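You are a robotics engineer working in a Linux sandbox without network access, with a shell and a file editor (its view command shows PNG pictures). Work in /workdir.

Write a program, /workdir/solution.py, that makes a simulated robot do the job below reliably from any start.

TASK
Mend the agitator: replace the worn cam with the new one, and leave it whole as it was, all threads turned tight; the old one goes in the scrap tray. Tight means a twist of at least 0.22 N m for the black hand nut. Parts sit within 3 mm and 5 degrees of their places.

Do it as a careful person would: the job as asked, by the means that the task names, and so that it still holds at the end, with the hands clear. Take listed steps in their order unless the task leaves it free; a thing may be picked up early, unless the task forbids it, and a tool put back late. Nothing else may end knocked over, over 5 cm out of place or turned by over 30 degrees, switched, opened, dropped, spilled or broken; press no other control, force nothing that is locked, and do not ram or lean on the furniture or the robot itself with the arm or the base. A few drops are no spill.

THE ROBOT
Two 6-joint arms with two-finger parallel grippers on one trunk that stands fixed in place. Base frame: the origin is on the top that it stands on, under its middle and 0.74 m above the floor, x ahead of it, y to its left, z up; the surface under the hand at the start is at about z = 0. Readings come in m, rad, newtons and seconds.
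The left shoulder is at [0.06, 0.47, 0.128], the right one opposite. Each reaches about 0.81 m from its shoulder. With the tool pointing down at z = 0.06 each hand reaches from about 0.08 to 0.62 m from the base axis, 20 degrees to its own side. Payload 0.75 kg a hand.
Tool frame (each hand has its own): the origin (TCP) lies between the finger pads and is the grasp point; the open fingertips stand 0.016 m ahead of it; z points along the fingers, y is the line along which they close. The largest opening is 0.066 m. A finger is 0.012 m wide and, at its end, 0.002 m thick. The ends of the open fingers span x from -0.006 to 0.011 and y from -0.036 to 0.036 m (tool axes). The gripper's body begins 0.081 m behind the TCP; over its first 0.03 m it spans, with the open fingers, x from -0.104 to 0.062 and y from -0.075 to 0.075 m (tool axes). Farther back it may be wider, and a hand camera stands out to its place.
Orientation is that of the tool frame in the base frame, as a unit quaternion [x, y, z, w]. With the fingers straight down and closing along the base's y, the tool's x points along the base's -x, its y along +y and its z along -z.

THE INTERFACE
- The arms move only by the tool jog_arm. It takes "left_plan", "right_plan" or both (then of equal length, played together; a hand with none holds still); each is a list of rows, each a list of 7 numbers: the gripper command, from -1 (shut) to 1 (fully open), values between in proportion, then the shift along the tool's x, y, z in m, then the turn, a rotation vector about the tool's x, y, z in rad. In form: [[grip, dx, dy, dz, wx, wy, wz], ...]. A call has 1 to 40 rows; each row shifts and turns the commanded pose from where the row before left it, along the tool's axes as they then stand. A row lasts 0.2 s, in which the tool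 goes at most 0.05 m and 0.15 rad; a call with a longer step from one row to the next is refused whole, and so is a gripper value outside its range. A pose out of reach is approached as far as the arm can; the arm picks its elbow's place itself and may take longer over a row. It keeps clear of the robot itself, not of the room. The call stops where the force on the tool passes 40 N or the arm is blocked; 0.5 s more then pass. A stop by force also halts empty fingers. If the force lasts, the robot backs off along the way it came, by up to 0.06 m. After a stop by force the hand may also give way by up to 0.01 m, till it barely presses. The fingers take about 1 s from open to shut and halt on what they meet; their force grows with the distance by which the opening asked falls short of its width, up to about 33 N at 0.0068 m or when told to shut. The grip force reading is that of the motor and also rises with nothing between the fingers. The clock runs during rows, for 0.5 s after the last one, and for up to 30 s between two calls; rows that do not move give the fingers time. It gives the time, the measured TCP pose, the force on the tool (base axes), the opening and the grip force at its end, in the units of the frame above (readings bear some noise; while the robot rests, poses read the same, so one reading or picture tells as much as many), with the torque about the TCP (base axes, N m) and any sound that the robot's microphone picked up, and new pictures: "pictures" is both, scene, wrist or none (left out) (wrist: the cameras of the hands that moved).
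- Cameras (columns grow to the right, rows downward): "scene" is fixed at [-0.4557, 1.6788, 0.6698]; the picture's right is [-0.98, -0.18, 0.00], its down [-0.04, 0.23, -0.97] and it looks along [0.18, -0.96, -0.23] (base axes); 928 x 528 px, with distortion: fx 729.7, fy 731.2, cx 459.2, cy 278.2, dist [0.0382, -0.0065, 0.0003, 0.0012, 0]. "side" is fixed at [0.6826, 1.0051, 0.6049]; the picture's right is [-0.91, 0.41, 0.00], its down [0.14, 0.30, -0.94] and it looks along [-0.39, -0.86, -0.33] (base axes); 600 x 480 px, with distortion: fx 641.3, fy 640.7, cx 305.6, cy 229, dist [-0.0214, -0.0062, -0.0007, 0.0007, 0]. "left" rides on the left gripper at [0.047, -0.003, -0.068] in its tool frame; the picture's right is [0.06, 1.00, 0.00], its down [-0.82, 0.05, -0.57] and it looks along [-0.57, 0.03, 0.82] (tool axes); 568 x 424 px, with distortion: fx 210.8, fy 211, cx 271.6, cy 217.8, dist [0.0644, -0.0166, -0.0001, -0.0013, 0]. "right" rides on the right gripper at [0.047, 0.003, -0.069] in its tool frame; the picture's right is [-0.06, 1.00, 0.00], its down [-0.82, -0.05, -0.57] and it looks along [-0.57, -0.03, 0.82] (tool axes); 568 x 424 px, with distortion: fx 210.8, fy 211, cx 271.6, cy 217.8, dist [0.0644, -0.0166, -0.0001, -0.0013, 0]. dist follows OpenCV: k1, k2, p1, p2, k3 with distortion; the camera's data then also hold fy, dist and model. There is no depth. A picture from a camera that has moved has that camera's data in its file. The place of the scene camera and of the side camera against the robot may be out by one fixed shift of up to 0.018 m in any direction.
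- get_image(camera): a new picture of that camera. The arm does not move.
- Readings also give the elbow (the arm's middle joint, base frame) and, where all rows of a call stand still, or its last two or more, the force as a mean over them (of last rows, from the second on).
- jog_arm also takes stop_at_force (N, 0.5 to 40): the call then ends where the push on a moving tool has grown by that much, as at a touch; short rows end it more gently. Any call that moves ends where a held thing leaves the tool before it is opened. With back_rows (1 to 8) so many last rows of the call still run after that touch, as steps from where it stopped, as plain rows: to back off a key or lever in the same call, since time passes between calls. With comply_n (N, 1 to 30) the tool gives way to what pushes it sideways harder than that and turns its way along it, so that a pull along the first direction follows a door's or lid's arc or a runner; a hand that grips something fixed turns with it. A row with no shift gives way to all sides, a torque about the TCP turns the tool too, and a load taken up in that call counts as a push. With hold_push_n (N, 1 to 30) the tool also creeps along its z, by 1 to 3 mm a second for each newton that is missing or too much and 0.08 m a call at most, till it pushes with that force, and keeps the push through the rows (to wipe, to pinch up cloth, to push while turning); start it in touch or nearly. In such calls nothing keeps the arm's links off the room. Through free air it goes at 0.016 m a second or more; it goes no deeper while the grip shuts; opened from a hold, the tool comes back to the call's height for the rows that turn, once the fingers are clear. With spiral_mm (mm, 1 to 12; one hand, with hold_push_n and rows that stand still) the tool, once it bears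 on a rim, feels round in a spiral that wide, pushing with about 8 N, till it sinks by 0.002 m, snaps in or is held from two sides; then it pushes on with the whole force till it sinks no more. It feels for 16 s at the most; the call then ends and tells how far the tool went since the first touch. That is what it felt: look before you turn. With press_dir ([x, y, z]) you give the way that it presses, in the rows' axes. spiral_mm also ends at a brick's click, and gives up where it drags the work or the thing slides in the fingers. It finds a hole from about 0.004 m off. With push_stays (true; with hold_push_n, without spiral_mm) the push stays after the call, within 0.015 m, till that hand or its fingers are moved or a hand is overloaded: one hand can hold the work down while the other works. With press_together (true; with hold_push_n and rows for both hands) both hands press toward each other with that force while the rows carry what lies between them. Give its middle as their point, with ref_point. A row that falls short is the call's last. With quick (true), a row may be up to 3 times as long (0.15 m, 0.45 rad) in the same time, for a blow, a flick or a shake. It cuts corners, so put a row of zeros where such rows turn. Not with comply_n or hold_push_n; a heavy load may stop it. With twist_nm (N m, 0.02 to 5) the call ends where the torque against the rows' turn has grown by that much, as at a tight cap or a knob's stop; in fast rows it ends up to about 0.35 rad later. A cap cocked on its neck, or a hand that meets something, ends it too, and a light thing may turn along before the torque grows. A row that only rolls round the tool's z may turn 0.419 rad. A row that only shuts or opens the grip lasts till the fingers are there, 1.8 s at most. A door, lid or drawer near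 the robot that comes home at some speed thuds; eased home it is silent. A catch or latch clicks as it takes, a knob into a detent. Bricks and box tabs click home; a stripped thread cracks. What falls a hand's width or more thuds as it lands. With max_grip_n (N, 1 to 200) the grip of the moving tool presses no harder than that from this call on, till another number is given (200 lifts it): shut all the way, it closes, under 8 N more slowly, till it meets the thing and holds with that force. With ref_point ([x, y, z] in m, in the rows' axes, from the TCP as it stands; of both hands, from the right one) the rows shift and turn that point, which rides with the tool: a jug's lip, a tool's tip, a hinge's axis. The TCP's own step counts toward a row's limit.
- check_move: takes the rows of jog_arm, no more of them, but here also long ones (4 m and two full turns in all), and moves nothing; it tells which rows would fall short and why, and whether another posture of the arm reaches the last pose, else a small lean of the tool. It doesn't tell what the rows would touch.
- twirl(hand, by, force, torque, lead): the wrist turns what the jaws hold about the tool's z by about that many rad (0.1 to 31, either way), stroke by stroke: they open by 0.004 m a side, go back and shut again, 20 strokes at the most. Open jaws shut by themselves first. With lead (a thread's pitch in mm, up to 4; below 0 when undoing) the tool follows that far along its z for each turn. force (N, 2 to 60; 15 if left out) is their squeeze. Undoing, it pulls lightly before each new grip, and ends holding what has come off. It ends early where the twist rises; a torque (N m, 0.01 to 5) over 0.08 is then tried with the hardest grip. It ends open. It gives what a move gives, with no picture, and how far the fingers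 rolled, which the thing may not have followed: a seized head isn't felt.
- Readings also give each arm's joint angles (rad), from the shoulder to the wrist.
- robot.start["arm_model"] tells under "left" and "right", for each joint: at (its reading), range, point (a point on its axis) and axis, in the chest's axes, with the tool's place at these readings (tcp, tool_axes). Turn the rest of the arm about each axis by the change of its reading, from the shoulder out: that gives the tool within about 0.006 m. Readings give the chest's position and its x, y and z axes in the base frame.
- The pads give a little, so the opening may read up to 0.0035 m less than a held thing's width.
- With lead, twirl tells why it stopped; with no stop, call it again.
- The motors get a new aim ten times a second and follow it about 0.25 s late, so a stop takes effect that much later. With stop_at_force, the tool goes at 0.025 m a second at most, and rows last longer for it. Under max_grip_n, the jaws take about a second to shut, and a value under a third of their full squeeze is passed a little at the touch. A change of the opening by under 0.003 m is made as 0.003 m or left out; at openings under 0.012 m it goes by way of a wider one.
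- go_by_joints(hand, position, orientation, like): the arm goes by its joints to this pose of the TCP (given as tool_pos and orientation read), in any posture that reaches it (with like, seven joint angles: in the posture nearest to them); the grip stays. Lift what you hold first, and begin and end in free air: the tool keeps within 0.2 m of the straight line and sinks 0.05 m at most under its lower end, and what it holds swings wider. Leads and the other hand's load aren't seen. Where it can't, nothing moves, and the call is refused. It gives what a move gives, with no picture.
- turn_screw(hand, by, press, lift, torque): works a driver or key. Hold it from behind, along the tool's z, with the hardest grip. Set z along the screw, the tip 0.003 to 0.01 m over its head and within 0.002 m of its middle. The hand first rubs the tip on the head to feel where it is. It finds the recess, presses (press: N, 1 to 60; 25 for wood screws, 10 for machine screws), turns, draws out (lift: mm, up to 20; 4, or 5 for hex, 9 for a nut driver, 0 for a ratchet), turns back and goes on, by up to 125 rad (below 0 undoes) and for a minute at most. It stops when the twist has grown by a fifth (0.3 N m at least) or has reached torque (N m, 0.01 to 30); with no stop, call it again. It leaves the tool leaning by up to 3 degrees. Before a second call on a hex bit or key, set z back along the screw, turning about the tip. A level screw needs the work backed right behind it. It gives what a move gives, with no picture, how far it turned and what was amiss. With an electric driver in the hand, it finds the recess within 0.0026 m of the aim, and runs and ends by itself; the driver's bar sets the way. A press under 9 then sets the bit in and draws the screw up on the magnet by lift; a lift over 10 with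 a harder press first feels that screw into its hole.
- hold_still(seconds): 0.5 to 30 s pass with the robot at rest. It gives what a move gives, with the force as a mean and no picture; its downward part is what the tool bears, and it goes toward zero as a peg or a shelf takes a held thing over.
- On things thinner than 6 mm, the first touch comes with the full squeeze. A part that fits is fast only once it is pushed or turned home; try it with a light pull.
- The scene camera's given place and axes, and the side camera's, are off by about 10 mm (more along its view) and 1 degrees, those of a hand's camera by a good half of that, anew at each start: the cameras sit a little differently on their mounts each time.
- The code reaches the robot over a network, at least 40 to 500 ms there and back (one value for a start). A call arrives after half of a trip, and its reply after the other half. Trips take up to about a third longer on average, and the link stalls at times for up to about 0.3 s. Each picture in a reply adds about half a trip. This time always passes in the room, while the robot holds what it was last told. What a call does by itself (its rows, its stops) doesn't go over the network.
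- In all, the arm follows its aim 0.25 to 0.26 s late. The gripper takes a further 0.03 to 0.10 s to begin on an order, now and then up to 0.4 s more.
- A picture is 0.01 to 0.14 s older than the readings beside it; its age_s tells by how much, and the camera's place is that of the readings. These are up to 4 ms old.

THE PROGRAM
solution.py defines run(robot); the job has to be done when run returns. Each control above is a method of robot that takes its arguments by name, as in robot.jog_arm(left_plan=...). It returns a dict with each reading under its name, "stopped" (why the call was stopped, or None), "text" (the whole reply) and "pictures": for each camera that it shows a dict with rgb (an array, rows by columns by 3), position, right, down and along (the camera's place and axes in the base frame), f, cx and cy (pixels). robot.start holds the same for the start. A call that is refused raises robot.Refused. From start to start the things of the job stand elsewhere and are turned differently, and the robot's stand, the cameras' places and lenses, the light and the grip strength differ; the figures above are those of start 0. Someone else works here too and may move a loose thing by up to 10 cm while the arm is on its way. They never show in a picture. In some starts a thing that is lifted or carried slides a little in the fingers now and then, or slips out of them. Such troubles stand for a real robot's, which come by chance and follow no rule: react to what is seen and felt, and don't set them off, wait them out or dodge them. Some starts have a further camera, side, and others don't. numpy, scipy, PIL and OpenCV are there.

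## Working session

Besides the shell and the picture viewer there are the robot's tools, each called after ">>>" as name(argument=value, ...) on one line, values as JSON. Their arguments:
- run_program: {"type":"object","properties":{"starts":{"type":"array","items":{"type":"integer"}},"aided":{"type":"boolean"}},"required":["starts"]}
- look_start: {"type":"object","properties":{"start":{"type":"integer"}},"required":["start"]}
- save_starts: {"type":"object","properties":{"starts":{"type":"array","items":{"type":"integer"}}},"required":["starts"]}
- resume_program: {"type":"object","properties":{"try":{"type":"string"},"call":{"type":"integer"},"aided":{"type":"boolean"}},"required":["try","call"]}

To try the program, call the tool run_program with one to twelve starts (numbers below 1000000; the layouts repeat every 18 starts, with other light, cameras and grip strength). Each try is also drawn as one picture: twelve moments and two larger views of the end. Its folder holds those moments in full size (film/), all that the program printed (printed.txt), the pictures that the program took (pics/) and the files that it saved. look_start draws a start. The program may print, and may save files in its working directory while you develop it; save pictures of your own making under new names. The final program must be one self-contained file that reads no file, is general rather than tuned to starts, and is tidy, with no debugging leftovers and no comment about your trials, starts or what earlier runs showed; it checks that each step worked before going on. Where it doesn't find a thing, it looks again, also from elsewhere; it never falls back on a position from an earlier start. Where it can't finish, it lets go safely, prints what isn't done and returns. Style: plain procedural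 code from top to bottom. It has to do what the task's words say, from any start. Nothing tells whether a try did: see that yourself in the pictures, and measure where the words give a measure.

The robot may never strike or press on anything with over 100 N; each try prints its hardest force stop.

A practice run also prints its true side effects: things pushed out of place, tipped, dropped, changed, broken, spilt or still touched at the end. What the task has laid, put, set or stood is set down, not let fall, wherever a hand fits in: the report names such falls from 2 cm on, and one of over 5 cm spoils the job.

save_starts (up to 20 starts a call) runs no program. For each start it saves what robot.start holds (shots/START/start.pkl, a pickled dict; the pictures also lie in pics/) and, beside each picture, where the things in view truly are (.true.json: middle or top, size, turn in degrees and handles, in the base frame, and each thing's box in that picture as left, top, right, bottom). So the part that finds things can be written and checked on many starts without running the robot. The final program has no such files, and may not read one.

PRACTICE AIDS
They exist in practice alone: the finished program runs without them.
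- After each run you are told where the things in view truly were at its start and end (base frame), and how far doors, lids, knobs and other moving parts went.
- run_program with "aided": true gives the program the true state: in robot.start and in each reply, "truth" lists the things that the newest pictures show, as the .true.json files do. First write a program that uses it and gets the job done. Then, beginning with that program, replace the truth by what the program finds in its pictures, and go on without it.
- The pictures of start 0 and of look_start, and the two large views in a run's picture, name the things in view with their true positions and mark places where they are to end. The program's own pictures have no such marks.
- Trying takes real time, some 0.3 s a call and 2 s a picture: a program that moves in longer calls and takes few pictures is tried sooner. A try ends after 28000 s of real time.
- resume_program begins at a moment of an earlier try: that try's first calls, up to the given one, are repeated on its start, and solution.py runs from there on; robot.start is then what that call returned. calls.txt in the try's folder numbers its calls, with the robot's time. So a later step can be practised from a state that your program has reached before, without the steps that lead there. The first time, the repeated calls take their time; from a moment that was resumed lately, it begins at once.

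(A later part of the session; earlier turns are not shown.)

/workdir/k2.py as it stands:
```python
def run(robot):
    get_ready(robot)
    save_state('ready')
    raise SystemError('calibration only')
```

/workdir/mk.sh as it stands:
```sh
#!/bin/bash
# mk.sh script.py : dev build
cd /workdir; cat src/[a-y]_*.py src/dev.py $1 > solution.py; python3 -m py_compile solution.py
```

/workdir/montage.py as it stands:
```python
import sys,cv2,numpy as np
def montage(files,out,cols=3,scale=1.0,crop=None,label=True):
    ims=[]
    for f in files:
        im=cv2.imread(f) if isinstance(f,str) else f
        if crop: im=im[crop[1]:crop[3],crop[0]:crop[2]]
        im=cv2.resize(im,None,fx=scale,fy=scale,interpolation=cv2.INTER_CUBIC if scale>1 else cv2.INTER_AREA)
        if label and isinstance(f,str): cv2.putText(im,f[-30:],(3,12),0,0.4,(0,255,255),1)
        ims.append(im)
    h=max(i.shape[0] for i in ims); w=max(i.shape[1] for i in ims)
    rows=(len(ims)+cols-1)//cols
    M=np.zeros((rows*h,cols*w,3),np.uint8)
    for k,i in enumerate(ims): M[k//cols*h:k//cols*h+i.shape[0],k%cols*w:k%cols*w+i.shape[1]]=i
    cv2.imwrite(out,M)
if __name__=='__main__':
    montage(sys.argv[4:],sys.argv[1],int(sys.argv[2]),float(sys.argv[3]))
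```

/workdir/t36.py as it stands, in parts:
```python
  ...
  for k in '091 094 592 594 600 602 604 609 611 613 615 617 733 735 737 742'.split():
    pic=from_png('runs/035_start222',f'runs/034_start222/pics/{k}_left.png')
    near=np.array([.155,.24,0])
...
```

>>> run_program(starts=[236,237,238,239,240,241,242,243,244,245,246,247])

```text
start 236: the program ran to its end; ended at 728 s after 590 calls; force stops 0; side effects: none; picture: runs/043_start236/film.png
truly, at the start (base frame, m): agitator base middle [0.228, -0.017, 0.096], turned -127.0 degrees; agitator auger middle [0.228, -0.017, 0.09], turned -127.0 degrees; new cam middle [0.295, 0.285, 0.016], turned -90.0 degrees; thrust ring middle [0.228, -0.017, 0.153], turned -127.0 degrees; black hand nut middle [0.228, -0.017, 0.169], turned -127.0 degrees; blue softener cap middle [0.228, -0.017, 0.201], turned -127.0 degrees; worn cam middle [0.228, -0.017, 0.136], turned -127.0 degrees; scrap tray top [0.307, -0.251, 0.005], turned -83.0 degrees; scrap tray middle [0.307, -0.251, 0.015], turned -83.0 degrees; spares tray middle [0.315, 0.24, 0.007], turned -90.0 degrees; agitator leaflet middle [0.528, -0.023, 0.133], turned -93.0 degrees
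truly, at the end (base frame, m): agitator base middle [0.233, -0.024, 0.096], turned -128.0 degrees; agitator auger middle [0.233, -0.024, 0.09], turned -130.0 degrees; new cam middle [0.233, -0.024, 0.136], turned -131.0 degrees; thrust ring middle [0.233, -0.024, 0.153], turned -121.0 degrees; black hand nut middle [0.233, -0.024, 0.169], turned -173.0 degrees; blue softener cap middle [0.234, -0.024, 0.202], turned -140.0 degrees; worn cam middle [0.305, -0.25, 0.016], turned -154.0 degrees; scrap tray top [0.307, -0.251, 0.005], turned -83.0 degrees; scrap tray middle [0.307, -0.251, 0.015], turned -83.0 degrees; spares tray middle [0.315, 0.24, 0.007], turned -90.0 degrees
The nut is tight, at a twist of 0.52 N m.
The agitator is mended, and the worn cam lies in the scrap tray.

start 237: the program ran to its end; ended at 942 s after 678 calls; force stops 0; side effects: none; picture: runs/043_start237/film.png
truly, at the start (base frame, m): agitator base middle [0.257, -0.001, 0.096], turned -78.0 degrees; agitator auger middle [0.257, -0.001, 0.09], turned -78.0 degrees; new cam middle [0.295, 0.285, 0.016], turned -90.0 degrees; thrust ring middle [0.257, -0.001, 0.153], turned -78.0 degrees; black hand nut middle [0.257, -0.001, 0.169], turned -78.0 degrees; blue softener cap middle [0.257, -0.001, 0.201], turned -78.0 degrees; worn cam middle [0.257, -0.001, 0.136], turned -78.0 degrees; scrap tray top [0.311, -0.236, 0.005], turned -82.0 degrees; spares tray middle [0.315, 0.24, 0.007], turned -90.0 degrees; scrap tray middle [0.311, -0.236, 0.015], turned -82.0 degrees; agitator leaflet middle [0.543, -0.047, 0.133], turned -91.0 degrees
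truly, at the end (base frame, m): agitator base middle [0.264, -0.009, 0.096], turned -77.0 degrees; agitator auger middle [0.264, -0.009, 0.09], turned -73.0 degrees; new cam middle [0.264, -0.009, 0.136], turned -75.0 degrees; thrust ring middle [0.264, -0.009, 0.153], turned -76.0 degrees; black hand nut middle [0.264, -0.009, 0.169], turned -60.0 degrees; blue softener cap middle [0.264, -0.009, 0.201], turned -79.0 degrees; worn cam middle [0.311, -0.237, 0.016], turned -101.0 degrees; scrap tray top [0.311, -0.236, 0.005], turned -82.0 degrees; scrap tray middle [0.311, -0.236, 0.015], turned -82.0 degrees; spares tray middle [0.315, 0.24, 0.007], turned -90.0 degrees
Trying again because there is no room for the hand at the nut.
The nut is tight, at a twist of 0.66 N m.
The agitator is mended, and the worn cam lies in the scrap tray.

start 238: the program ran to its end; ended at 879 s after 599 calls; force stops 0; side effects: none; picture: runs/043_start238/film.png
truly, at the start (base frame, m): agitator base middle [0.185, -0.09, 0.096], turned -91.0 degrees; agitator auger middle [0.185, -0.09, 0.09], turned -91.0 degrees; new cam middle [0.245, 0.235, 0.016], turned -90.0 degrees; thrust ring middle [0.185, -0.09, 0.153], turned -91.0 degrees; black hand nut middle [0.185, -0.09, 0.169], turned -91.0 degrees; blue softener cap middle [0.185, -0.09, 0.201], turned -91.0 degrees; worn cam middle [0.185, -0.09, 0.136], turned -91.0 degrees; scrap tray top [0.243, -0.326, 0.005], turned -91.0 degrees; scrap tray middle [0.243, -0.326, 0.015], turned -91.0 degrees; agitator leaflet middle [0.477, -0.068, 0.133], turned -87.0 degrees; spares tray middle [0.265, 0.19, 0.007], turned -90.0 degrees
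truly, at the end (base frame, m): agitator base middle [0.189, -0.099, 0.096], turned -89.0 degrees; agitator auger middle [0.189, -0.1, 0.09], turned -87.0 degrees; new cam middle [0.189, -0.098, 0.136], turned -90.0 degrees; thrust ring middle [0.189, -0.099, 0.153], turned -90.0 degrees; black hand nut middle [0.189, -0.099, 0.169], turned -135.0 degrees; blue softener cap middle [0.189, -0.099, 0.201], turned -91.0 degrees; worn cam middle [0.244, -0.326, 0.016], turned -124.0 degrees; scrap tray top [0.243, -0.326, 0.005], turned -91.0 degrees; scrap tray middle [0.243, -0.326, 0.015], turned -91.0 degrees; spares tray middle [0.265, 0.19, 0.007], turned -90.0 degrees; agitator leaflet middle [0.477, -0.068, 0.133], turned -87.0 degrees
The nut is tight, at a twist of 0.51 N m.
The agitator is mended, and the worn cam lies in the scrap tray.

start 239: the program ran to its end; ended at 881 s after 583 calls; force stops 0; side effects: none; picture: runs/043_start239/film.png
truly, at the start (base frame, m): agitator base middle [0.18, -0.115, 0.096], turned -80.0 degrees; agitator auger middle [0.18, -0.115, 0.09], turned -80.0 degrees; new cam middle [0.245, 0.235, 0.016], turned -90.0 degrees; thrust ring middle [0.18, -0.115, 0.153], turned -80.0 degrees; black hand nut middle [0.18, -0.115, 0.169], turned -80.0 degrees; blue softener cap middle [0.18, -0.115, 0.201], turned -80.0 degrees; worn cam middle [0.18, -0.115, 0.136], turned -80.0 degrees; scrap tray top [0.263, -0.328, 0.005], turned -93.0 degrees; scrap tray middle [0.263, -0.328, 0.015], turned -93.0 degrees; spares tray middle [0.265, 0.19, 0.007], turned -90.0 degrees
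truly, at the end (base frame, m): agitator base middle [0.183, -0.118, 0.096], turned -80.0 degrees; agitator auger middle [0.183, -0.118, 0.09], turned -82.0 degrees; new cam middle [0.183, -0.118, 0.136], turned -169.0 degrees; thrust ring middle [0.183, -0.118, 0.153], turned -46.0 degrees; black hand nut middle [0.183, -0.118, 0.169], turned -135.0 degrees; blue softener cap middle [0.183, -0.118, 0.201], turned -77.0 degrees; worn cam middle [0.263, -0.328, 0.016], turned -113.0 degrees; scrap tray top [0.263, -0.328, 0.005], turned -93.0 degrees; scrap tray middle [0.263, -0.328, 0.015], turned -93.0 degrees; spares tray middle [0.265, 0.19, 0.007], turned -90.0 degrees
The nut is tight, at a twist of 0.54 N m.
The agitator is mended, and the worn cam lies in the scrap tray.

start 240: the program ran to its end; ended at 706 s after 581 calls; force stops 0; side effects: none; picture: runs/043_start240/film.png
truly, at the start (base frame, m): agitator base middle [0.252, 0.007, 0.096], turned -109.0 degrees; agitator auger middle [0.252, 0.007, 0.09], turned -109.0 degrees; new cam middle [0.245, 0.285, 0.016], turned -90.0 degrees; thrust ring middle [0.252, 0.007, 0.153], turned -109.0 degrees; black hand nut middle [0.252, 0.007, 0.169], turned -109.0 degrees; blue softener cap middle [0.252, 0.007, 0.201], turned -109.0 degrees; worn cam middle [0.252, 0.007, 0.136], turned -109.0 degrees; scrap tray top [0.241, -0.277, 0.005], turned -75.0 degrees; agitator leaflet middle [0.494, -0.036, 0.133], turned -90.0 degrees; spares tray middle [0.265, 0.24, 0.007], turned -90.0 degrees; scrap tray middle [0.241, -0.277, 0.015], turned -75.0 degrees
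truly, at the end (base frame, m): agitator base middle [0.254, 0.013, 0.096], turned -108.0 degrees; agitator auger middle [0.255, 0.013, 0.09], turned -107.0 degrees; new cam middle [0.255, 0.013, 0.136], turned -105.0 degrees; thrust ring middle [0.255, 0.012, 0.153], turned -104.0 degrees; black hand nut middle [0.254, 0.013, 0.169], turned -133.0 degrees; blue softener cap middle [0.254, 0.013, 0.201], turned -105.0 degrees; worn cam middle [0.241, -0.277, 0.016], turned -123.0 degrees; scrap tray top [0.242, -0.277, 0.005], turned -75.0 degrees; scrap tray middle [0.242, -0.277, 0.015], turned -75.0 degrees; spares tray middle [0.265, 0.24, 0.007], turned -90.0 degrees
The nut is tight, at a twist of 0.51 N m.
The agitator is mended, and the worn cam lies in the scrap tray.

start 241: the program ran to its end; ended at 970 s after 690 calls; force stops 0; side effects: none; picture: runs/043_start241/film.png
truly, at the start (base frame, m): agitator base middle [0.173, 0.008, 0.096], turned -80.0 degrees; agitator auger middle [0.173, 0.008, 0.09], turned -80.0 degrees; new cam middle [0.195, 0.285, 0.016], turned -90.0 degrees; thrust ring middle [0.173, 0.008, 0.153], turned -80.0 degrees; black hand nut middle [0.173, 0.008, 0.169], turned -80.0 degrees; blue softener cap middle [0.173, 0.008, 0.201], turned -80.0 degrees; worn cam middle [0.173, 0.008, 0.136], turned -80.0 degrees; scrap tray top [0.199, -0.243, 0.005], turned -108.0 degrees; agitator leaflet middle [0.439, -0.041, 0.133], turned -88.0 degrees; spares tray middle [0.215, 0.24, 0.007], turned -90.0 degrees; scrap tray middle [0.199, -0.243, 0.015], turned -108.0 degrees
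truly, at the end (base frame, m): agitator base middle [0.176, 0.022, 0.096], turned -79.0 degrees; agitator auger middle [0.176, 0.023, 0.09], turned -76.0 degrees; new cam middle [0.176, 0.022, 0.136], turned -168.0 degrees; thrust ring middle [0.177, 0.022, 0.153], turned 58.0 degrees; black hand nut middle [0.176, 0.022, 0.169], turned -173.0 degrees; blue softener cap middle [0.176, 0.022, 0.201], turned -77.0 degrees; worn cam middle [0.2, -0.242, 0.016], turned -96.0 degrees; scrap tray top [0.199, -0.243, 0.005], turned -108.0 degrees; scrap tray middle [0.199, -0.243, 0.015], turned -108.0 degrees; spares tray middle [0.215, 0.24, 0.007], turned -90.0 degrees; agitator leaflet middle [0.439, -0.041, 0.133], turned -88.0 degrees
Trying again because the ring slipped out of the fingers.
The nut is tight, at a twist of 0.53 N m.
The agitator is mended, and the worn cam lies in the scrap tray.

start 242: the program ran to its end; ended at 730 s after 586 calls; force stops 0; side effects: none; picture: runs/043_start242/film.png
truly, at the start (base frame, m): agitator base middle [0.196, -0.047, 0.096], turned -101.0 degrees; agitator auger middle [0.196, -0.047, 0.09], turned -101.0 degrees; new cam middle [0.245, 0.235, 0.016], turned -90.0 degrees; thrust ring middle [0.196, -0.047, 0.153], turned -101.0 degrees; black hand nut middle [0.196, -0.047, 0.169], turned -101.0 degrees; blue softener cap middle [0.196, -0.047, 0.201], turned -101.0 degrees; worn cam middle [0.196, -0.047, 0.136], turned -101.0 degrees; scrap tray top [0.26, -0.335, 0.005], turned -83.0 degrees; agitator leaflet middle [0.489, -0.09, 0.133], turned -92.0 degrees; scrap tray middle [0.26, -0.335, 0.015], turned -83.0 degrees; spares tray middle [0.265, 0.19, 0.007], turned -90.0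 degrees
truly, at the end (base frame, m): agitator base middle [0.199, -0.054, 0.096], turned -102.0 degrees; agitator auger middle [0.199, -0.055, 0.09], turned -102.0 degrees; new cam middle [0.199, -0.054, 0.136], turned -104.0 degrees; thrust ring middle [0.199, -0.054, 0.153], turned -107.0 degrees; black hand nut middle [0.199, -0.054, 0.169], turned -135.0 degrees; blue softener cap middle [0.199, -0.054, 0.201], turned -104.0 degrees; worn cam middle [0.262, -0.331, 0.016], turned -133.0 degrees; scrap tray top [0.26, -0.335, 0.005], turned -83.0 degrees; scrap tray middle [0.26, -0.335, 0.015], turned -83.0 degrees; spares tray middle [0.265, 0.19, 0.007], turned -90.0 degrees; agitator leaflet middle [0.489, -0.09, 0.133], turned -92.0 degrees
The nut is tight, at a twist of 0.56 N m.
The agitator is mended, and the worn cam lies in the scrap tray.

start 243: the program ran to its end; ended at 683 s after 570 calls; force stops 0; side effects: none; picture: runs/043_start243/film.png
truly, at the start (base frame, m): agitator base middle [0.2, -0.002, 0.096], turned -108.0 degrees; agitator auger middle [0.2, -0.002, 0.09], turned -108.0 degrees; new cam middle [0.295, 0.285, 0.016], turned -90.0 degrees; thrust ring middle [0.2, -0.002, 0.153], turned -108.0 degrees; black hand nut middle [0.2, -0.002, 0.169], turned -108.0 degrees; blue softener cap middle [0.2, -0.002, 0.201], turned -108.0 degrees; worn cam middle [0.2, -0.002, 0.136], turned -108.0 degrees; scrap tray top [0.279, -0.26, 0.005], turned -75.0 degrees; spares tray middle [0.315, 0.24, 0.007], turned -90.0 degrees; scrap tray middle [0.279, -0.26, 0.015], turned -75.0 degrees; agitator leaflet middle [0.537, -0.052, 0.133], turned -88.0 degrees
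truly, at the end (base frame, m): agitator base middle [0.204, -0.009, 0.096], turned -109.0 degrees; agitator auger middle [0.205, -0.009, 0.09], turned -109.0 degrees; new cam middle [0.204, -0.009, 0.136], turned -110.0 degrees; thrust ring middle [0.205, -0.009, 0.153], turned -118.0 degrees; black hand nut middle [0.204, -0.009, 0.169], turned -135.0 degrees; blue softener cap middle [0.204, -0.009, 0.201], turned -109.0 degrees; worn cam middle [0.279, -0.258, 0.016], turned -136.0 degrees; scrap tray top [0.279, -0.26, 0.005], turned -75.0 degrees; scrap tray middle [0.279, -0.26, 0.015], turned -75.0 degrees; spares tray middle [0.315, 0.24, 0.007], turned -90.0 degrees
The nut is tight, at a twist of 0.50 N m.
The agitator is mended, and the worn cam lies in the scrap tray.

start 244: the program ran to its end; ended at 899 s after 573 calls; force stops 0; side effects: none; picture: runs/043_start244/film.png
truly, at the start (base frame, m): agitator base middle [0.182, -0.044, 0.096], turned -118.0 degrees; agitator auger middle [0.182, -0.044, 0.09], turned -118.0 degrees; new cam middle [0.295, 0.285, 0.016], turned -90.0 degrees; thrust ring middle [0.182, -0.044, 0.153], turned -118.0 degrees; black hand nut middle [0.182, -0.044, 0.169], turned -118.0 degrees; blue softener cap middle [0.182, -0.044, 0.201], turned -118.0 degrees; worn cam middle [0.182, -0.044, 0.136], turned -118.0 degrees; scrap tray top [0.307, -0.264, 0.005], turned -102.0 degrees; spares tray middle [0.315, 0.24, 0.007], turned -90.0 degrees; scrap tray middle [0.307, -0.264, 0.015], turned -102.0 degrees; agitator leaflet middle [0.54, -0.032, 0.133], turned -89.0 degrees
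truly, at the end (base frame, m): agitator base middle [0.191, -0.049, 0.096], turned -118.0 degrees; agitator auger middle [0.191, -0.049, 0.09], turned -118.0 degrees; new cam middle [0.191, -0.049, 0.136], turned -120.0 degrees; thrust ring middle [0.191, -0.049, 0.153], turned -83.0 degrees; black hand nut middle [0.191, -0.049, 0.169], turned 163.0 degrees; blue softener cap middle [0.191, -0.049, 0.201], turned -117.0 degrees; worn cam middle [0.312, -0.265, 0.016], turned -154.0 degrees; scrap tray top [0.307, -0.264, 0.005], turned -102.0 degrees; scrap tray middle [0.307, -0.264, 0.015], turned -102.0 degrees; spares tray middle [0.315, 0.24, 0.007], turned -90.0 degrees
The nut is tight, at a twist of 0.51 N m.
The agitator is mended, and the worn cam lies in the scrap tray.

start 245: the program ran to its end; ended at 751 s after 619 calls; force stops 0; side effects: none; picture: runs/043_start245/film.png
truly, at the start (base frame, m): agitator base middle [0.204, -0.049, 0.096], turned -84.0 degrees; agitator auger middle [0.204, -0.049, 0.09], turned -84.0 degrees; new cam middle [0.195, 0.285, 0.016], turned -90.0 degrees; thrust ring middle [0.204, -0.049, 0.153], turned -84.0 degrees; black hand nut middle [0.204, -0.049, 0.169], turned -84.0 degrees; blue softener cap middle [0.204, -0.049, 0.201], turned -84.0 degrees; worn cam middle [0.204, -0.049, 0.136], turned -84.0 degrees; scrap tray top [0.215, -0.27, 0.005], turned -76.0 degrees; agitator leaflet middle [0.415, -0.05, 0.133], turned -90.0 degrees; scrap tray middle [0.215, -0.27, 0.015], turned -76.0 degrees; spares tray middle [0.215, 0.24, 0.007], turned -90.0 degrees
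truly, at the end (base frame, m): agitator base middle [0.206, -0.059, 0.096], turned -83.0 degrees; agitator auger middle [0.206, -0.06, 0.09], turned -83.0 degrees; new cam middle [0.206, -0.06, 0.136], turned -85.0 degrees; thrust ring middle [0.206, -0.059, 0.153], turned -76.0 degrees; black hand nut middle [0.206, -0.059, 0.169], turned -163.0 degrees; blue softener cap middle [0.206, -0.059, 0.201], turned -84.0 degrees; worn cam middle [0.216, -0.267, 0.016], turned -102.0 degrees; scrap tray top [0.215, -0.27, 0.005], turned -76.0 degrees; scrap tray middle [0.215, -0.27, 0.015], turned -76.0 degrees; spares tray middle [0.215, 0.24, 0.007], turned -90.0 degrees; agitator leaflet middle [0.415, -0.05, 0.133], turned -90.0 degrees
The nut is tight, at a twist of 0.48 N m.
The agitator is mended, and the worn cam lies in the scrap tray.

start 246: the program ran to its end; ended at 696 s after 580 calls; force stops 0; side effects: none; picture: runs/043_start246/film.png
truly, at the start (base frame, m): agitator base middle [0.189, -0.028, 0.096], turned -109.0 degrees; agitator auger middle [0.189, -0.028, 0.09], turned -109.0 degrees; new cam middle [0.195, 0.285, 0.016], turned -90.0 degrees; thrust ring middle [0.189, -0.028, 0.153], turned -109.0 degrees; black hand nut middle [0.189, -0.028, 0.169], turned -109.0 degrees; blue softener cap middle [0.189, -0.028, 0.201], turned -109.0 degrees; worn cam middle [0.189, -0.028, 0.136], turned -109.0 degrees; scrap tray top [0.204, -0.257, 0.005], turned -109.0 degrees; agitator leaflet middle [0.421, -0.015, 0.133], turned -92.0 degrees; scrap tray middle [0.204, -0.257, 0.015], turned -109.0 degrees; spares tray middle [0.215, 0.24, 0.007], turned -90.0 degrees
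truly, at the end (base frame, m): agitator base middle [0.192, -0.036, 0.096], turned -107.0 degrees; agitator auger middle [0.192, -0.037, 0.09], turned -104.0 degrees; new cam middle [0.192, -0.037, 0.136], turned -106.0 degrees; thrust ring middle [0.192, -0.036, 0.153], turned -107.0 degrees; black hand nut middle [0.192, -0.036, 0.169], turned -168.0 degrees; blue softener cap middle [0.192, -0.036, 0.201], turned -108.0 degrees; worn cam middle [0.205, -0.256, 0.016], turned -114.0 degrees; scrap tray top [0.204, -0.257, 0.005], turned -109.0 degrees; scrap tray middle [0.204, -0.257, 0.015], turned -109.0 degrees; spares tray middle [0.215, 0.24, 0.007], turned -90.0 degrees; agitator leaflet middle [0.421, -0.015, 0.133], turned -92.0 degrees
The nut is tight, at a twist of 0.65 N m.
The agitator is mended, and the worn cam lies in the scrap tray.

start 247: the program ran to its end; ended at 1126 s after 811 calls; force stops 1, the hardest at 40 N; side effects: none; picture: runs/043_start247/film.png
truly, at the start (base frame, m): agitator base middle [0.26, 0.025, 0.096], turned -89.0 degrees; agitator auger middle [0.26, 0.025, 0.09], turned -89.0 degrees; new cam middle [0.245, 0.335, 0.016], turned -90.0 degrees; thrust ring middle [0.26, 0.025, 0.153], turned -89.0 degrees; black hand nut middle [0.26, 0.025, 0.169], turned -89.0 degrees; blue softener cap middle [0.26, 0.025, 0.201], turned -89.0 degrees; worn cam middle [0.26, 0.025, 0.136], turned -89.0 degrees; scrap tray top [0.245, -0.17, 0.005], turned -110.0 degrees; scrap tray middle [0.245, -0.17, 0.015], turned -110.0 degrees; agitator leaflet middle [0.485, 0.007, 0.133], turned -88.0 degrees; spares tray middle [0.265, 0.29, 0.007], turned -90.0 degrees
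truly, at the end (base frame, m): agitator base middle [0.238, 0.046, 0.096], turned -126.0 degrees; agitator auger middle [0.238, 0.046, 0.09], turned -81.0 degrees; new cam middle [0.238, 0.046, 0.136], turned -126.0 degrees; thrust ring middle [0.238, 0.046, 0.153], turned -89.0 degrees; black hand nut middle [0.238, 0.046, 0.169], turned -14.0 degrees; blue softener cap middle [0.122, 0.217, 0.02], turned -108.0 degrees; worn cam middle [0.242, -0.182, 0.016], turned -95.0 degrees; scrap tray top [0.245, -0.17, 0.005], turned -110.0 degrees; spares tray middle [0.265, 0.29, 0.007], turned -90.0 degrees; scrap tray middle [0.245, -0.17, 0.015], turned -110.0 degrees
Trying again because the nut slipped out of the fingers.
Trying again because the fingers met something on their way down.
The nut is tight, at a twist of 0.63 N m.
Trying again because the cap did not snap in.
Trying again because the left arm was stopped: stopped in row 3 (left hand): the force on the tool passed its limit at 40 N (the readings are from after the stop); the commanded pose is now the measured one.
Trying again because the agitator was not seen with the parts that it should carry.
Trying again because the agitator was not seen with the parts that it should carry.
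Trying again because the agitator was not seen with the parts that it should carry.
Trying again because the agitator was not seen with the parts that it should carry.
Trying again because the agitator was not seen with the parts that it should carry.
Stopped because the agitator was not seen with the parts that it should carry. Not done: mount the cap, the last look at the agitator.
```

```bash
cd /workdir; mkdir -p keep && cp -r runs/043_start247 runs/043_start236 keep/; ls runs/043_start247/pics | grep png | tr '\n' ' ' | sed 's/_left.png/L/g; s/_right.png/R/g'; echo; grep -v jog_arm runs/043_start247/calls.txt | awk '$1>380{printf "%s:%s:%s ", $1,int($2),substr($4,1,3)}'
```

```text
000L 000R 000_scene.png 000_side.png 005L 007L 009L 012L 014L 018R 020R 023R 025R 027R 031R 046L 048L 053L 070L 080L 084L 087L 093L 166L 167L 170L 172L 178L 236L 244L 248L 250L 254L 274L 283L 290R 293R 295R 300R 328R 330R 339R 341R 344L 346L 348L 350L 356L 365L 367L 371L 375L 413L 416L 417L 419L 423L 444L 445L 448L 449L 452L 457L 484L 486L 487L 489L 494L 522L 524L 525L 528R 541L 542L 545L 547L 549L 551L 555L 566L 568L 573L 604L 607L 609L 611L 613L 617L 626L 628L 632L 659L 724L 727L 729L 731L 733L 738L 748L 750L 754L 789L 792L 794L 796L 803L 805L 807L 809L 816L 818L 820L 822L 829L 831L 833L 835L 843L 845L 847L 849L 856L 858L 860L 862L 
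397:566:get 398:567:get 401:573:get 402:574:get 404:575:get 409:583:get 435:609:get 437:611:get 438:611:get 440:613:get 445:621:get 472:647:get 474:649:get 475:649:get 478:656:get 480:661:go_ 490:679:get 491:679:get 494:685:get 496:688:get 498:691:get 500:693:get 501:693:che 504:698:get 514:708:get 516:711:get 521:719:get 551:748:get 554:754:get 556:757:get 558:760:get 560:761:get 561:762:che 564:766:get 573:776:get 575:778:get 579:785:get 605:812:get 667:936:get 670:942:get 672:945:get 674:947:get 676:949:get 677:949:che 681:956:get 691:966:get 693:969:get 697:975:get 721:1008:che 731:1026:get 733:1028:get 735:1030:get 737:1032:get 744:1042:get 746:1044:get 748:1046:get 750:1048:get 757:1058:get 759:1059:get 761:1061:get 763:1064:get 770:1073:get 772:1075:get 774:1077:get 776:1079:get 783:1089:get 785:1091:get 787:1093:get 789:1095:get 796:1104:get 798:1106:get 800:1108:get 802:1110:get 811:1125:go_ 
```

View /workdir/runs/043_start247/film.png

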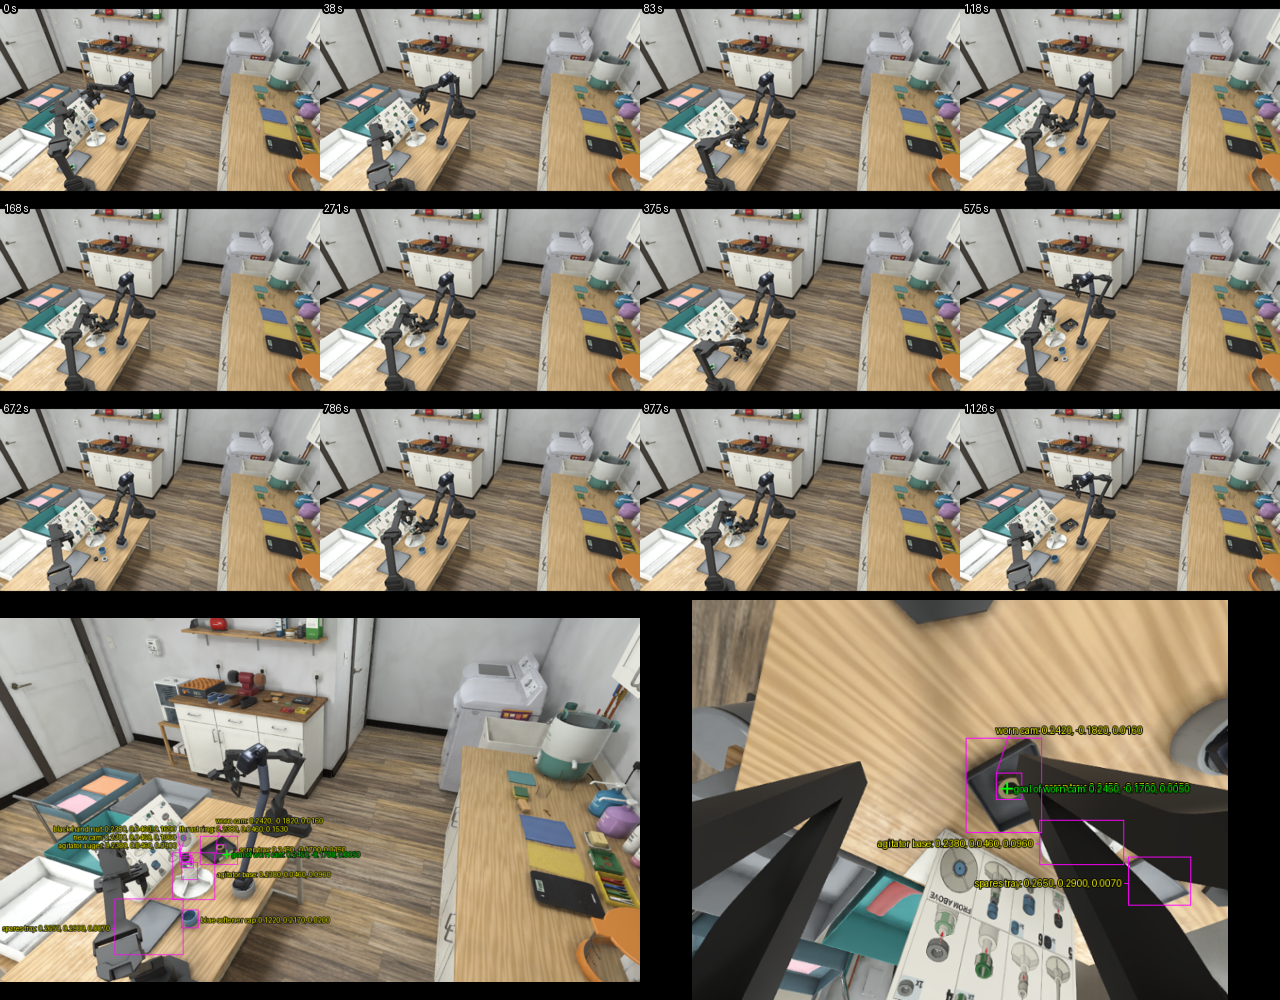

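```bash
cd /workdir && python3 montage.py m.png 3 0.75 keep/043_start247/pics/{609,628,632,659,724,729,750,754,789,792,794,796}_left.png; awk '$1>=579 && $1<=668{printf "%s:%.1f ", $1,$2-p} {p=$2}' keep/043_start247/calls.txt; echo; awk '$1>=697 && $1<=731{printf "%s:%.1f ", $1,$2-p} {p=$2}' keep/043_start247/calls.txt
```

```text
579:0.2 580:1.2 581:0.9 582:1.0 583:0.9 584:0.9 585:1.0 586:0.9 587:1.0 588:0.9 589:1.0 590:0.9 591:0.9 592:1.0 593:0.9 594:0.9 595:1.0 596:0.9 597:1.2 598:0.9 599:0.9 600:1.0 601:0.9 602:2.0 603:2.1 604:2.2 605:0.2 606:1.1 607:0.9 608:1.0 609:0.9 610:1.0 611:1.1 612:2.3 613:1.0 614:1.3 615:0.9 616:1.0 617:5.3 618:1.2 619:3.7 620:0.9 621:1.0 622:1.3 623:1.0 624:5.3 625:1.1 626:3.8 627:0.9 628:1.4 629:0.9 630:5.3 631:1.2 632:3.7 633:1.4 634:0.9 635:5.3 636:1.2 637:3.7 638:1.2 639:0.9 640:5.3 641:1.2 642:3.7 643:0.9 644:1.0 645:0.9 646:1.2 647:0.9 648:8.8 649:6.5 650:1.2 651:3.7 652:1.0 653:0.9 654:0.9 655:1.2 656:0.9 657:8.9 658:0.9 659:0.9 660:1.2 661:0.9 662:1.0 663:0.9 664:0.9 665:1.2 666:1.3 667:0.2 668:3.6 
697:0.3 698:1.1 699:0.9 700:1.0 701:0.9 702:1.0 703:0.9 704:1.1 705:5.3 706:2.3 707:2.4 708:2.3 709:2.4 710:0.9 711:0.9 712:1.0 713:0.9 714:1.7 715:0.9 716:0.9 717:1.0 718:0.9 719:0.9 720:1.2 721:0.2 722:3.0 723:1.5 724:2.2 725:1.1 726:1.8 727:0.9 728:1.9 729:2.4 730:2.9 731:0.3 
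```

View /workdir/m.png

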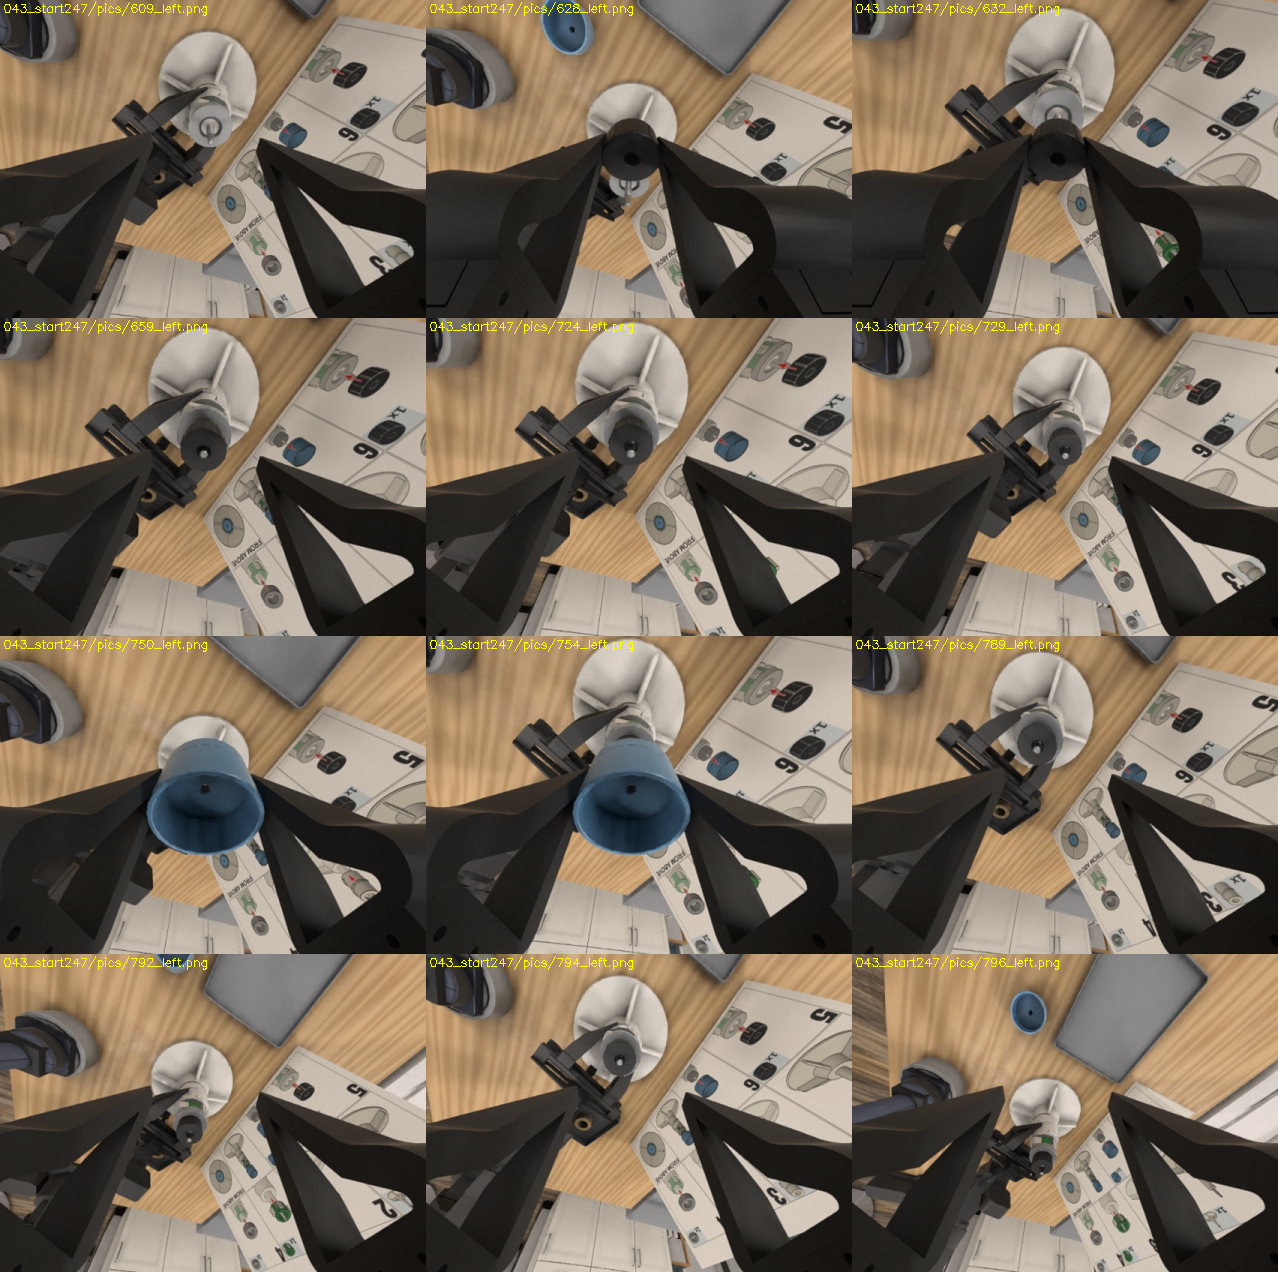

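```bash
cd /workdir && for d in runs/042_start* runs/029_start* runs/028_start*; do echo -n "${d: -3}: "; awk '/===== mount (left|right) cap/{f=1} f' $d/dbg.txt | grep -E "put on|press [0-9]|heard|spiral|seated" | sed -E "s/\| base.*//; s/^\[[0-9]+ [0-9]+s\] +//; s/'press_dir': \[[^]]*\]//; s/>> jog_arm//; s/'hold_push_n': //; s/the (left|right) tool went since the first touch//; s/cap:\[[0-9-]+, [0-9-]+, /z/; s/ y-?[0-9]+//; s/seated cap .*\] [0-9.]+ z/END z/; s/([0-9]\.[0-9])[0-9]+ \[[^]]*, ([0-9.-]+)\]/\1 F\2/" | tr '\n' ';' | cut -c1-420; echo; done; grep -v jog_arm keep/043_start236/calls.txt | tail -8 | tr '\n' ';'; awk '$1>=545{printf "%s:%.1f ", $1,$2-p} {p=$2}' keep/043_start236/calls.txt; ./mk.sh k2.py
```

```text
168: put on cap 183.052 z202] t0 ;press 16 182.8 F16.1 z202] t1 ; {23, } ['heard: snap'];press 23 180.7 F25.5 z201] t0 ;seated cap (array([-0.06, -0.24,  1.08]), array([-0.18,  0.22]), np.float64(0.7685185185185185)) z201] t0 ;

169: put on cap 182.612 z202] t1 ; {16, } ['heard: snap'];press 16 181.7 F16.5 z201] t2 ;seated cap (array([-0.3 ,  0.06,  0.81]), array([-0.02,  0.19]), np.float64(0.7592592592592593)) z201] t0 ;

170: put on cap 182.896 z202] t1 ; {16, } ['heard: snap'];press 16 181.6 F16.9 z201] t1 ;seated cap (array([-0.25, -0.02,  1.04]), array([ 0.02, -0.07]), np.float64(0.7222222222222222)) z201] t0 ;

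171: put on cap 183.271 z202] t0 ;press 16 182.8 F15.2 z202] t3 ; {23, } ['heard: snap'];press 23 181.8 F25.1 z201] t3 ;seated cap (array([ 0.02, -0.14,  1.11]), array([-0.06, -0.  ]), np.float64(0.7407407407407407)) z201] t0 ;

172: put on cap 183.434 z202] t1 ; {16, } ['heard: snap'];press 16 181.8 F15.1 z201] t1 ;seated cap (array([-0.11, -0.22,  0.8 ]), array([ 0.03, -0.09]), np.float64(0.7222222222222222)) z201] t0 ;

173: put on cap 184.333 z202] t2 ;press 16 183.1 F17.7 z202] t1 ; {23, } ['heard: snap'];press 23 182.0 F26.1 z201] t0 ;seated cap (array([-0.18, -0.2 ,  1.45]), array([-0.13, -0.27]), np.float64(0.7962962962962963)) z201] t0 ;

174: put on cap 183.197 z202] t1 ;press 16 182.4 F17.5 z202] t1 ; {23, } ['heard: snap'];press 23 181.4 F24.7 z201] t0 ;seated cap (array([-0.15,  0.23,  0.93]), array([-0.26, -0.18]), np.float64(0.7777777777777778)) z201] t0 ;

175: put on cap 183.324 z202] t1 ; {16, } ['heard: snap'];press 16 181.8 F16.6 z201] t2 ;seated cap (array([ 0.24, -0.2 ,  0.78]), array([0.3 , 0.06]), np.float64(0.7222222222222222)) z201] t0 ;

232: put on cap 183.308 z202] t1 ; {16, } ['heard: snap'];press 16 182.1 F17.0 z201] t2 ;seated cap (array([0.04, 0.62, 0.75]), array([ 0.12, -0.2 ]), np.float64(0.8055555555555556)) z201] t0 ;

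233: put on cap 183.289 z202] t1 ; {16, } ['heard: snap'];press 16 181.7 F16.9 z201] t0 ;seated cap (array([-0.04, -0.13,  0.46]), array([ 0.26, -0.08]), np.float64(0.7685185185185185)) z201] t0 ;

234: put on cap 182.501 z202] t1 ;press 16 182.1 F16.7 z202] t1 ; {23, } ['heard: snap'];press 23 181.0 F25.4 z201] t0 ;seated cap (array([0.18, 0.13, 0.33]), array([-0.04,  0.03]), np.float64(0.7129629629629629)) z201] t0 ;

235:  {10, , 'spiral_mm': 4} [': [-0.0002, 0.0008, -0.0085]', 'stopped in row 8 (left hand): it sank and bears again, or is held from two sides; the commanded pose is now the measured one'];put on cap 183.624 z202] t1 ; {16, } ['heard: snap'];press 16 182.3 F16.5 z201] t2 ;seated cap (array([-0.11,  0.52,  1.08]), array([0.22, 0.01]), np.float64(0.7592592592592593)) z201] t0 ;

109: put on cap 182.763 z202] t1 ; {16, } ['head pan, tilt: [-0.239, 1.138]', 'heard: snap'];press 16 181.5 F17.2 z201] t2 ;END z201] t0 ;

112: put on cap 182.986 z202] t1 ; {16, } ['heard: snap'];press 16 181.7 F17.6 z201] t0 ;END z201] t0 ;

113: 
114: put on cap 183.984 z202] t2 ;press 16 183.3 F16.2 z202] t1 ; {23, } ['heard: snap'];press 23 182.1 F26.1 z201] t0 ;END z201] t0 ;

115: 
116: put on cap 182.858 z202] t0 ;press 16 182.6 F17.6 z202] t0 ; {23, } ['heard: snap'];press 23 181.1 F26.2 z201] t0 ;END z201] t0 ;

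117: put on cap 183.507 z202] t1 ;press 16 182.8 F16.6 z202] t4 ; {23, } ['heard: snap'];press 23 181.9 F24.4 z201] t3 ;END z201] t0 ;

120: put on cap 184.024 z202] t1 ;press 16 183.4 F17.0 z202] t3 ; {23, } ['head pan, tilt: [-0.11, 1.101]', 'heard: snap'];press 23 182.2 F25.1 z201] t3 ;END z201] t0 ;

121: put on cap 183.826 z202] t1 ;press 16 183.2 F16.3 z201] t1 ; {23, } ['heard: snap'];press 23 182.5 F25.5 z201] t0 ;END z201] t0 ;

123: put on cap 183.611 z202] t1 ;press 16 183.2 F15.5 z202] t1 ; {23, } ['heard: snap'];press 23 182.0 F25.8 z201] t0 ;END z201] t0 ;

124: put on cap 183.157 z202] t1 ; {16, } ['heard: snap'];press 16 182.0 F17.4 z201] t2 ;END z201] t0 ;

131: put on cap 182.327 z202] t0 ;press 16 182.6 F18.2 z202] t0 ; {23, } ['heard: snap'];press 23 180.5 F24.7 z201] t0 ;END z201] t0 ;

100: put on cap 182.503 z202] t1 ; {16, } ['heard: snap'];press 16 181.4 F16.3 z201] t2 ;END z201] t0 ;

101: put on cap 183.971 z202] t1 ; {16, } ['heard: snap'];press 16 182.3 F16.6 z201] t1 ;END z201] t0 ;

104: put on cap 183.058 z202] t0 ;press 16 183.0 F16.7 z202] t0 ; {23, } ['heard: snap'];press 23 181.8 F26.7 z201] t0 ;END z201] t0 ;

t85: put on cap 183.405 z202] t1 ;press 16 182.4 F15.7 z201] t1 ; {23, } ['heard: snap'];press 23 181.3 F25.2 z201] t0 ;END z201] t0 ;

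t88: put on cap 183.196 z202] t1 ; {16, } ['heard: snap'];press 16 181.7 F17.4 z201] t2 ;END z201] t0 ;

t89: put on cap 183.984 z202] t1 ; {16, } ['head pan, tilt: [-0.257, 1.114]', 'heard: snap'];press 16 182.5 F16.6 z201] t1 ;END z201] t0 ;

t90: put on cap 182.562 z202] t1 ;press 16 181.6 F16.2 z201] t2 ; {23, } ['heard: snap'];press 23 181.2 F26.8 z201] t2 ;END z201] t0 ;

t92: put on cap 182.860 z202] t1 ; {16, } ['heard: snap'];press 16 181.4 F16.1 z201] t1 ;END z201] t0 ;

t93: put on cap 182.269 z202] t0 ;press 16 181.8 F16.8 z202] t1 ; {23, } ['heard: snap'];press 23 180.5 F25.6 z201] t0 ;END z201] t0 ;

t94:  {} ['heard: thud', 'stopped in row 6 (right hand): the held thing left the tool; the commanded pose is now the measured one'];put on cap 183.755 z202] t1 ; {16, } ['heard: snap'];press 16 182.5 F18.6 z201] t1 ;END z201] t0 ;

t95: put on cap 183.058 z202] t0 ;press 16 183.0 F19.0 z202] t0 ; {23, } ['heard: snap'];press 23 181.9 F24.9 z201] t0 ;END z201] t0 ;

t97: put on cap 183.770 z203] t2 ;press 16 182.9 F17.2 z202] t1 ; {23, } ['heard: snap'];press 23 181.8 F24.4 z201] t2 ;END z201] t0 ;

538 663.1 s check_move;543 671.0 s get_image;552 678.9 s get_image;554 681.2 s get_image;559 688.6 s get_image;582 709.2 s get_image;587 721.1 s go_by_joints;589 724.1 s get_image;545:0.8 546:0.8 547:0.8 548:0.8 549:0.8 550:1.5 551:1.6 552:0.0 553:2.2 554:0.1 555:1.3 556:2.0 557:2.0 558:2.0 559:0.1 560:0.9 561:0.8 562:0.8 563:0.8 564:0.8 565:0.8 566:0.8 567:0.8 568:0.8 569:0.7 570:0.8 571:2.2 572:2.2 573:1.0 574:0.8 575:0.8 576:0.7 577:0.8 578:0.8 579:0.8 580:0.8 581:0.8 582:0.1 583:3.5 584:1.3 585:1.2 586:2.2 587:3.7 588:2.9 589:0.1 590:3.5 
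```

>>> run_program(starts=[247,236], aided=true)

```text
start 247: the program crashed; ended at 33 s after 24 calls; force stops 0; side effects: none; picture: runs/044_start247/film.png
truly, at the start (base frame, m): agitator base middle [0.26, 0.025, 0.096], turned -89.0 degrees; agitator auger middle [0.26, 0.025, 0.09], turned -89.0 degrees; new cam middle [0.245, 0.335, 0.016], turned -90.0 degrees; thrust ring middle [0.26, 0.025, 0.153], turned -89.0 degrees; black hand nut middle [0.26, 0.025, 0.169], turned -89.0 degrees; blue softener cap middle [0.26, 0.025, 0.201], turned -89.0 degrees; worn cam middle [0.26, 0.025, 0.136], turned -89.0 degrees; scrap tray top [0.245, -0.17, 0.005], turned -110.0 degrees; scrap tray middle [0.245, -0.17, 0.015], turned -110.0 degrees; agitator leaflet middle [0.485, 0.007, 0.133], turned -88.0 degrees; spares tray middle [0.265, 0.29, 0.007], turned -90.0 degrees
truly, at the end (base frame, m): agitator base middle [0.26, 0.025, 0.096], turned -89.0 degrees; agitator auger middle [0.26, 0.025, 0.09], turned -89.0 degrees; new cam middle [0.245, 0.335, 0.016], turned -90.0 degrees; thrust ring middle [0.26, 0.025, 0.153], turned -89.0 degrees; black hand nut middle [0.26, 0.025, 0.169], turned -89.0 degrees; blue softener cap middle [0.26, 0.025, 0.201], turned -89.0 degrees; worn cam middle [0.26, 0.025, 0.136], turned -89.0 degrees; scrap tray top [0.245, -0.17, 0.005], turned -110.0 degrees; spares tray middle [0.265, 0.29, 0.007], turned -90.0 degrees; scrap tray middle [0.245, -0.17, 0.015], turned -110.0 degrees
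Traceback (most recent call last):
  File "solution.py", line 1965, in run
    raise SystemError('calibration only')
SystemError: calibration only

start 236: the program crashed; ended at 29 s after 24 calls; force stops 0; side effects: none; picture: runs/044_start236/film.png
truly, at the start (base frame, m): agitator base middle [0.228, -0.017, 0.096], turned -127.0 degrees; agitator auger middle [0.228, -0.017, 0.09], turned -127.0 degrees; new cam middle [0.295, 0.285, 0.016], turned -90.0 degrees; thrust ring middle [0.228, -0.017, 0.153], turned -127.0 degrees; black hand nut middle [0.228, -0.017, 0.169], turned -127.0 degrees; blue softener cap middle [0.228, -0.017, 0.201], turned -127.0 degrees; worn cam middle [0.228, -0.017, 0.136], turned -127.0 degrees; scrap tray top [0.307, -0.251, 0.005], turned -83.0 degrees; scrap tray middle [0.307, -0.251, 0.015], turned -83.0 degrees; spares tray middle [0.315, 0.24, 0.007], turned -90.0 degrees; agitator leaflet middle [0.528, -0.023, 0.133], turned -93.0 degrees
truly, at the end (base frame, m): agitator base middle [0.228, -0.017, 0.096], turned -127.0 degrees; agitator auger middle [0.228, -0.017, 0.09], turned -127.0 degrees; new cam middle [0.295, 0.285, 0.016], turned -90.0 degrees; thrust ring middle [0.228, -0.017, 0.153], turned -127.0 degrees; black hand nut middle [0.228, -0.017, 0.169], turned -127.0 degrees; blue softener cap middle [0.228, -0.017, 0.201], turned -127.0 degrees; worn cam middle [0.228, -0.017, 0.136], turned -127.0 degrees; scrap tray top [0.307, -0.251, 0.005], turned -83.0 degrees; scrap tray middle [0.307, -0.251, 0.015], turned -83.0 degrees; spares tray middle [0.315, 0.24, 0.007], turned -90.0 degrees
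Traceback (most recent call last):
  File "solution.py", line 1965, in run
    raise SystemError('calibration only')
SystemError: calibration only
```

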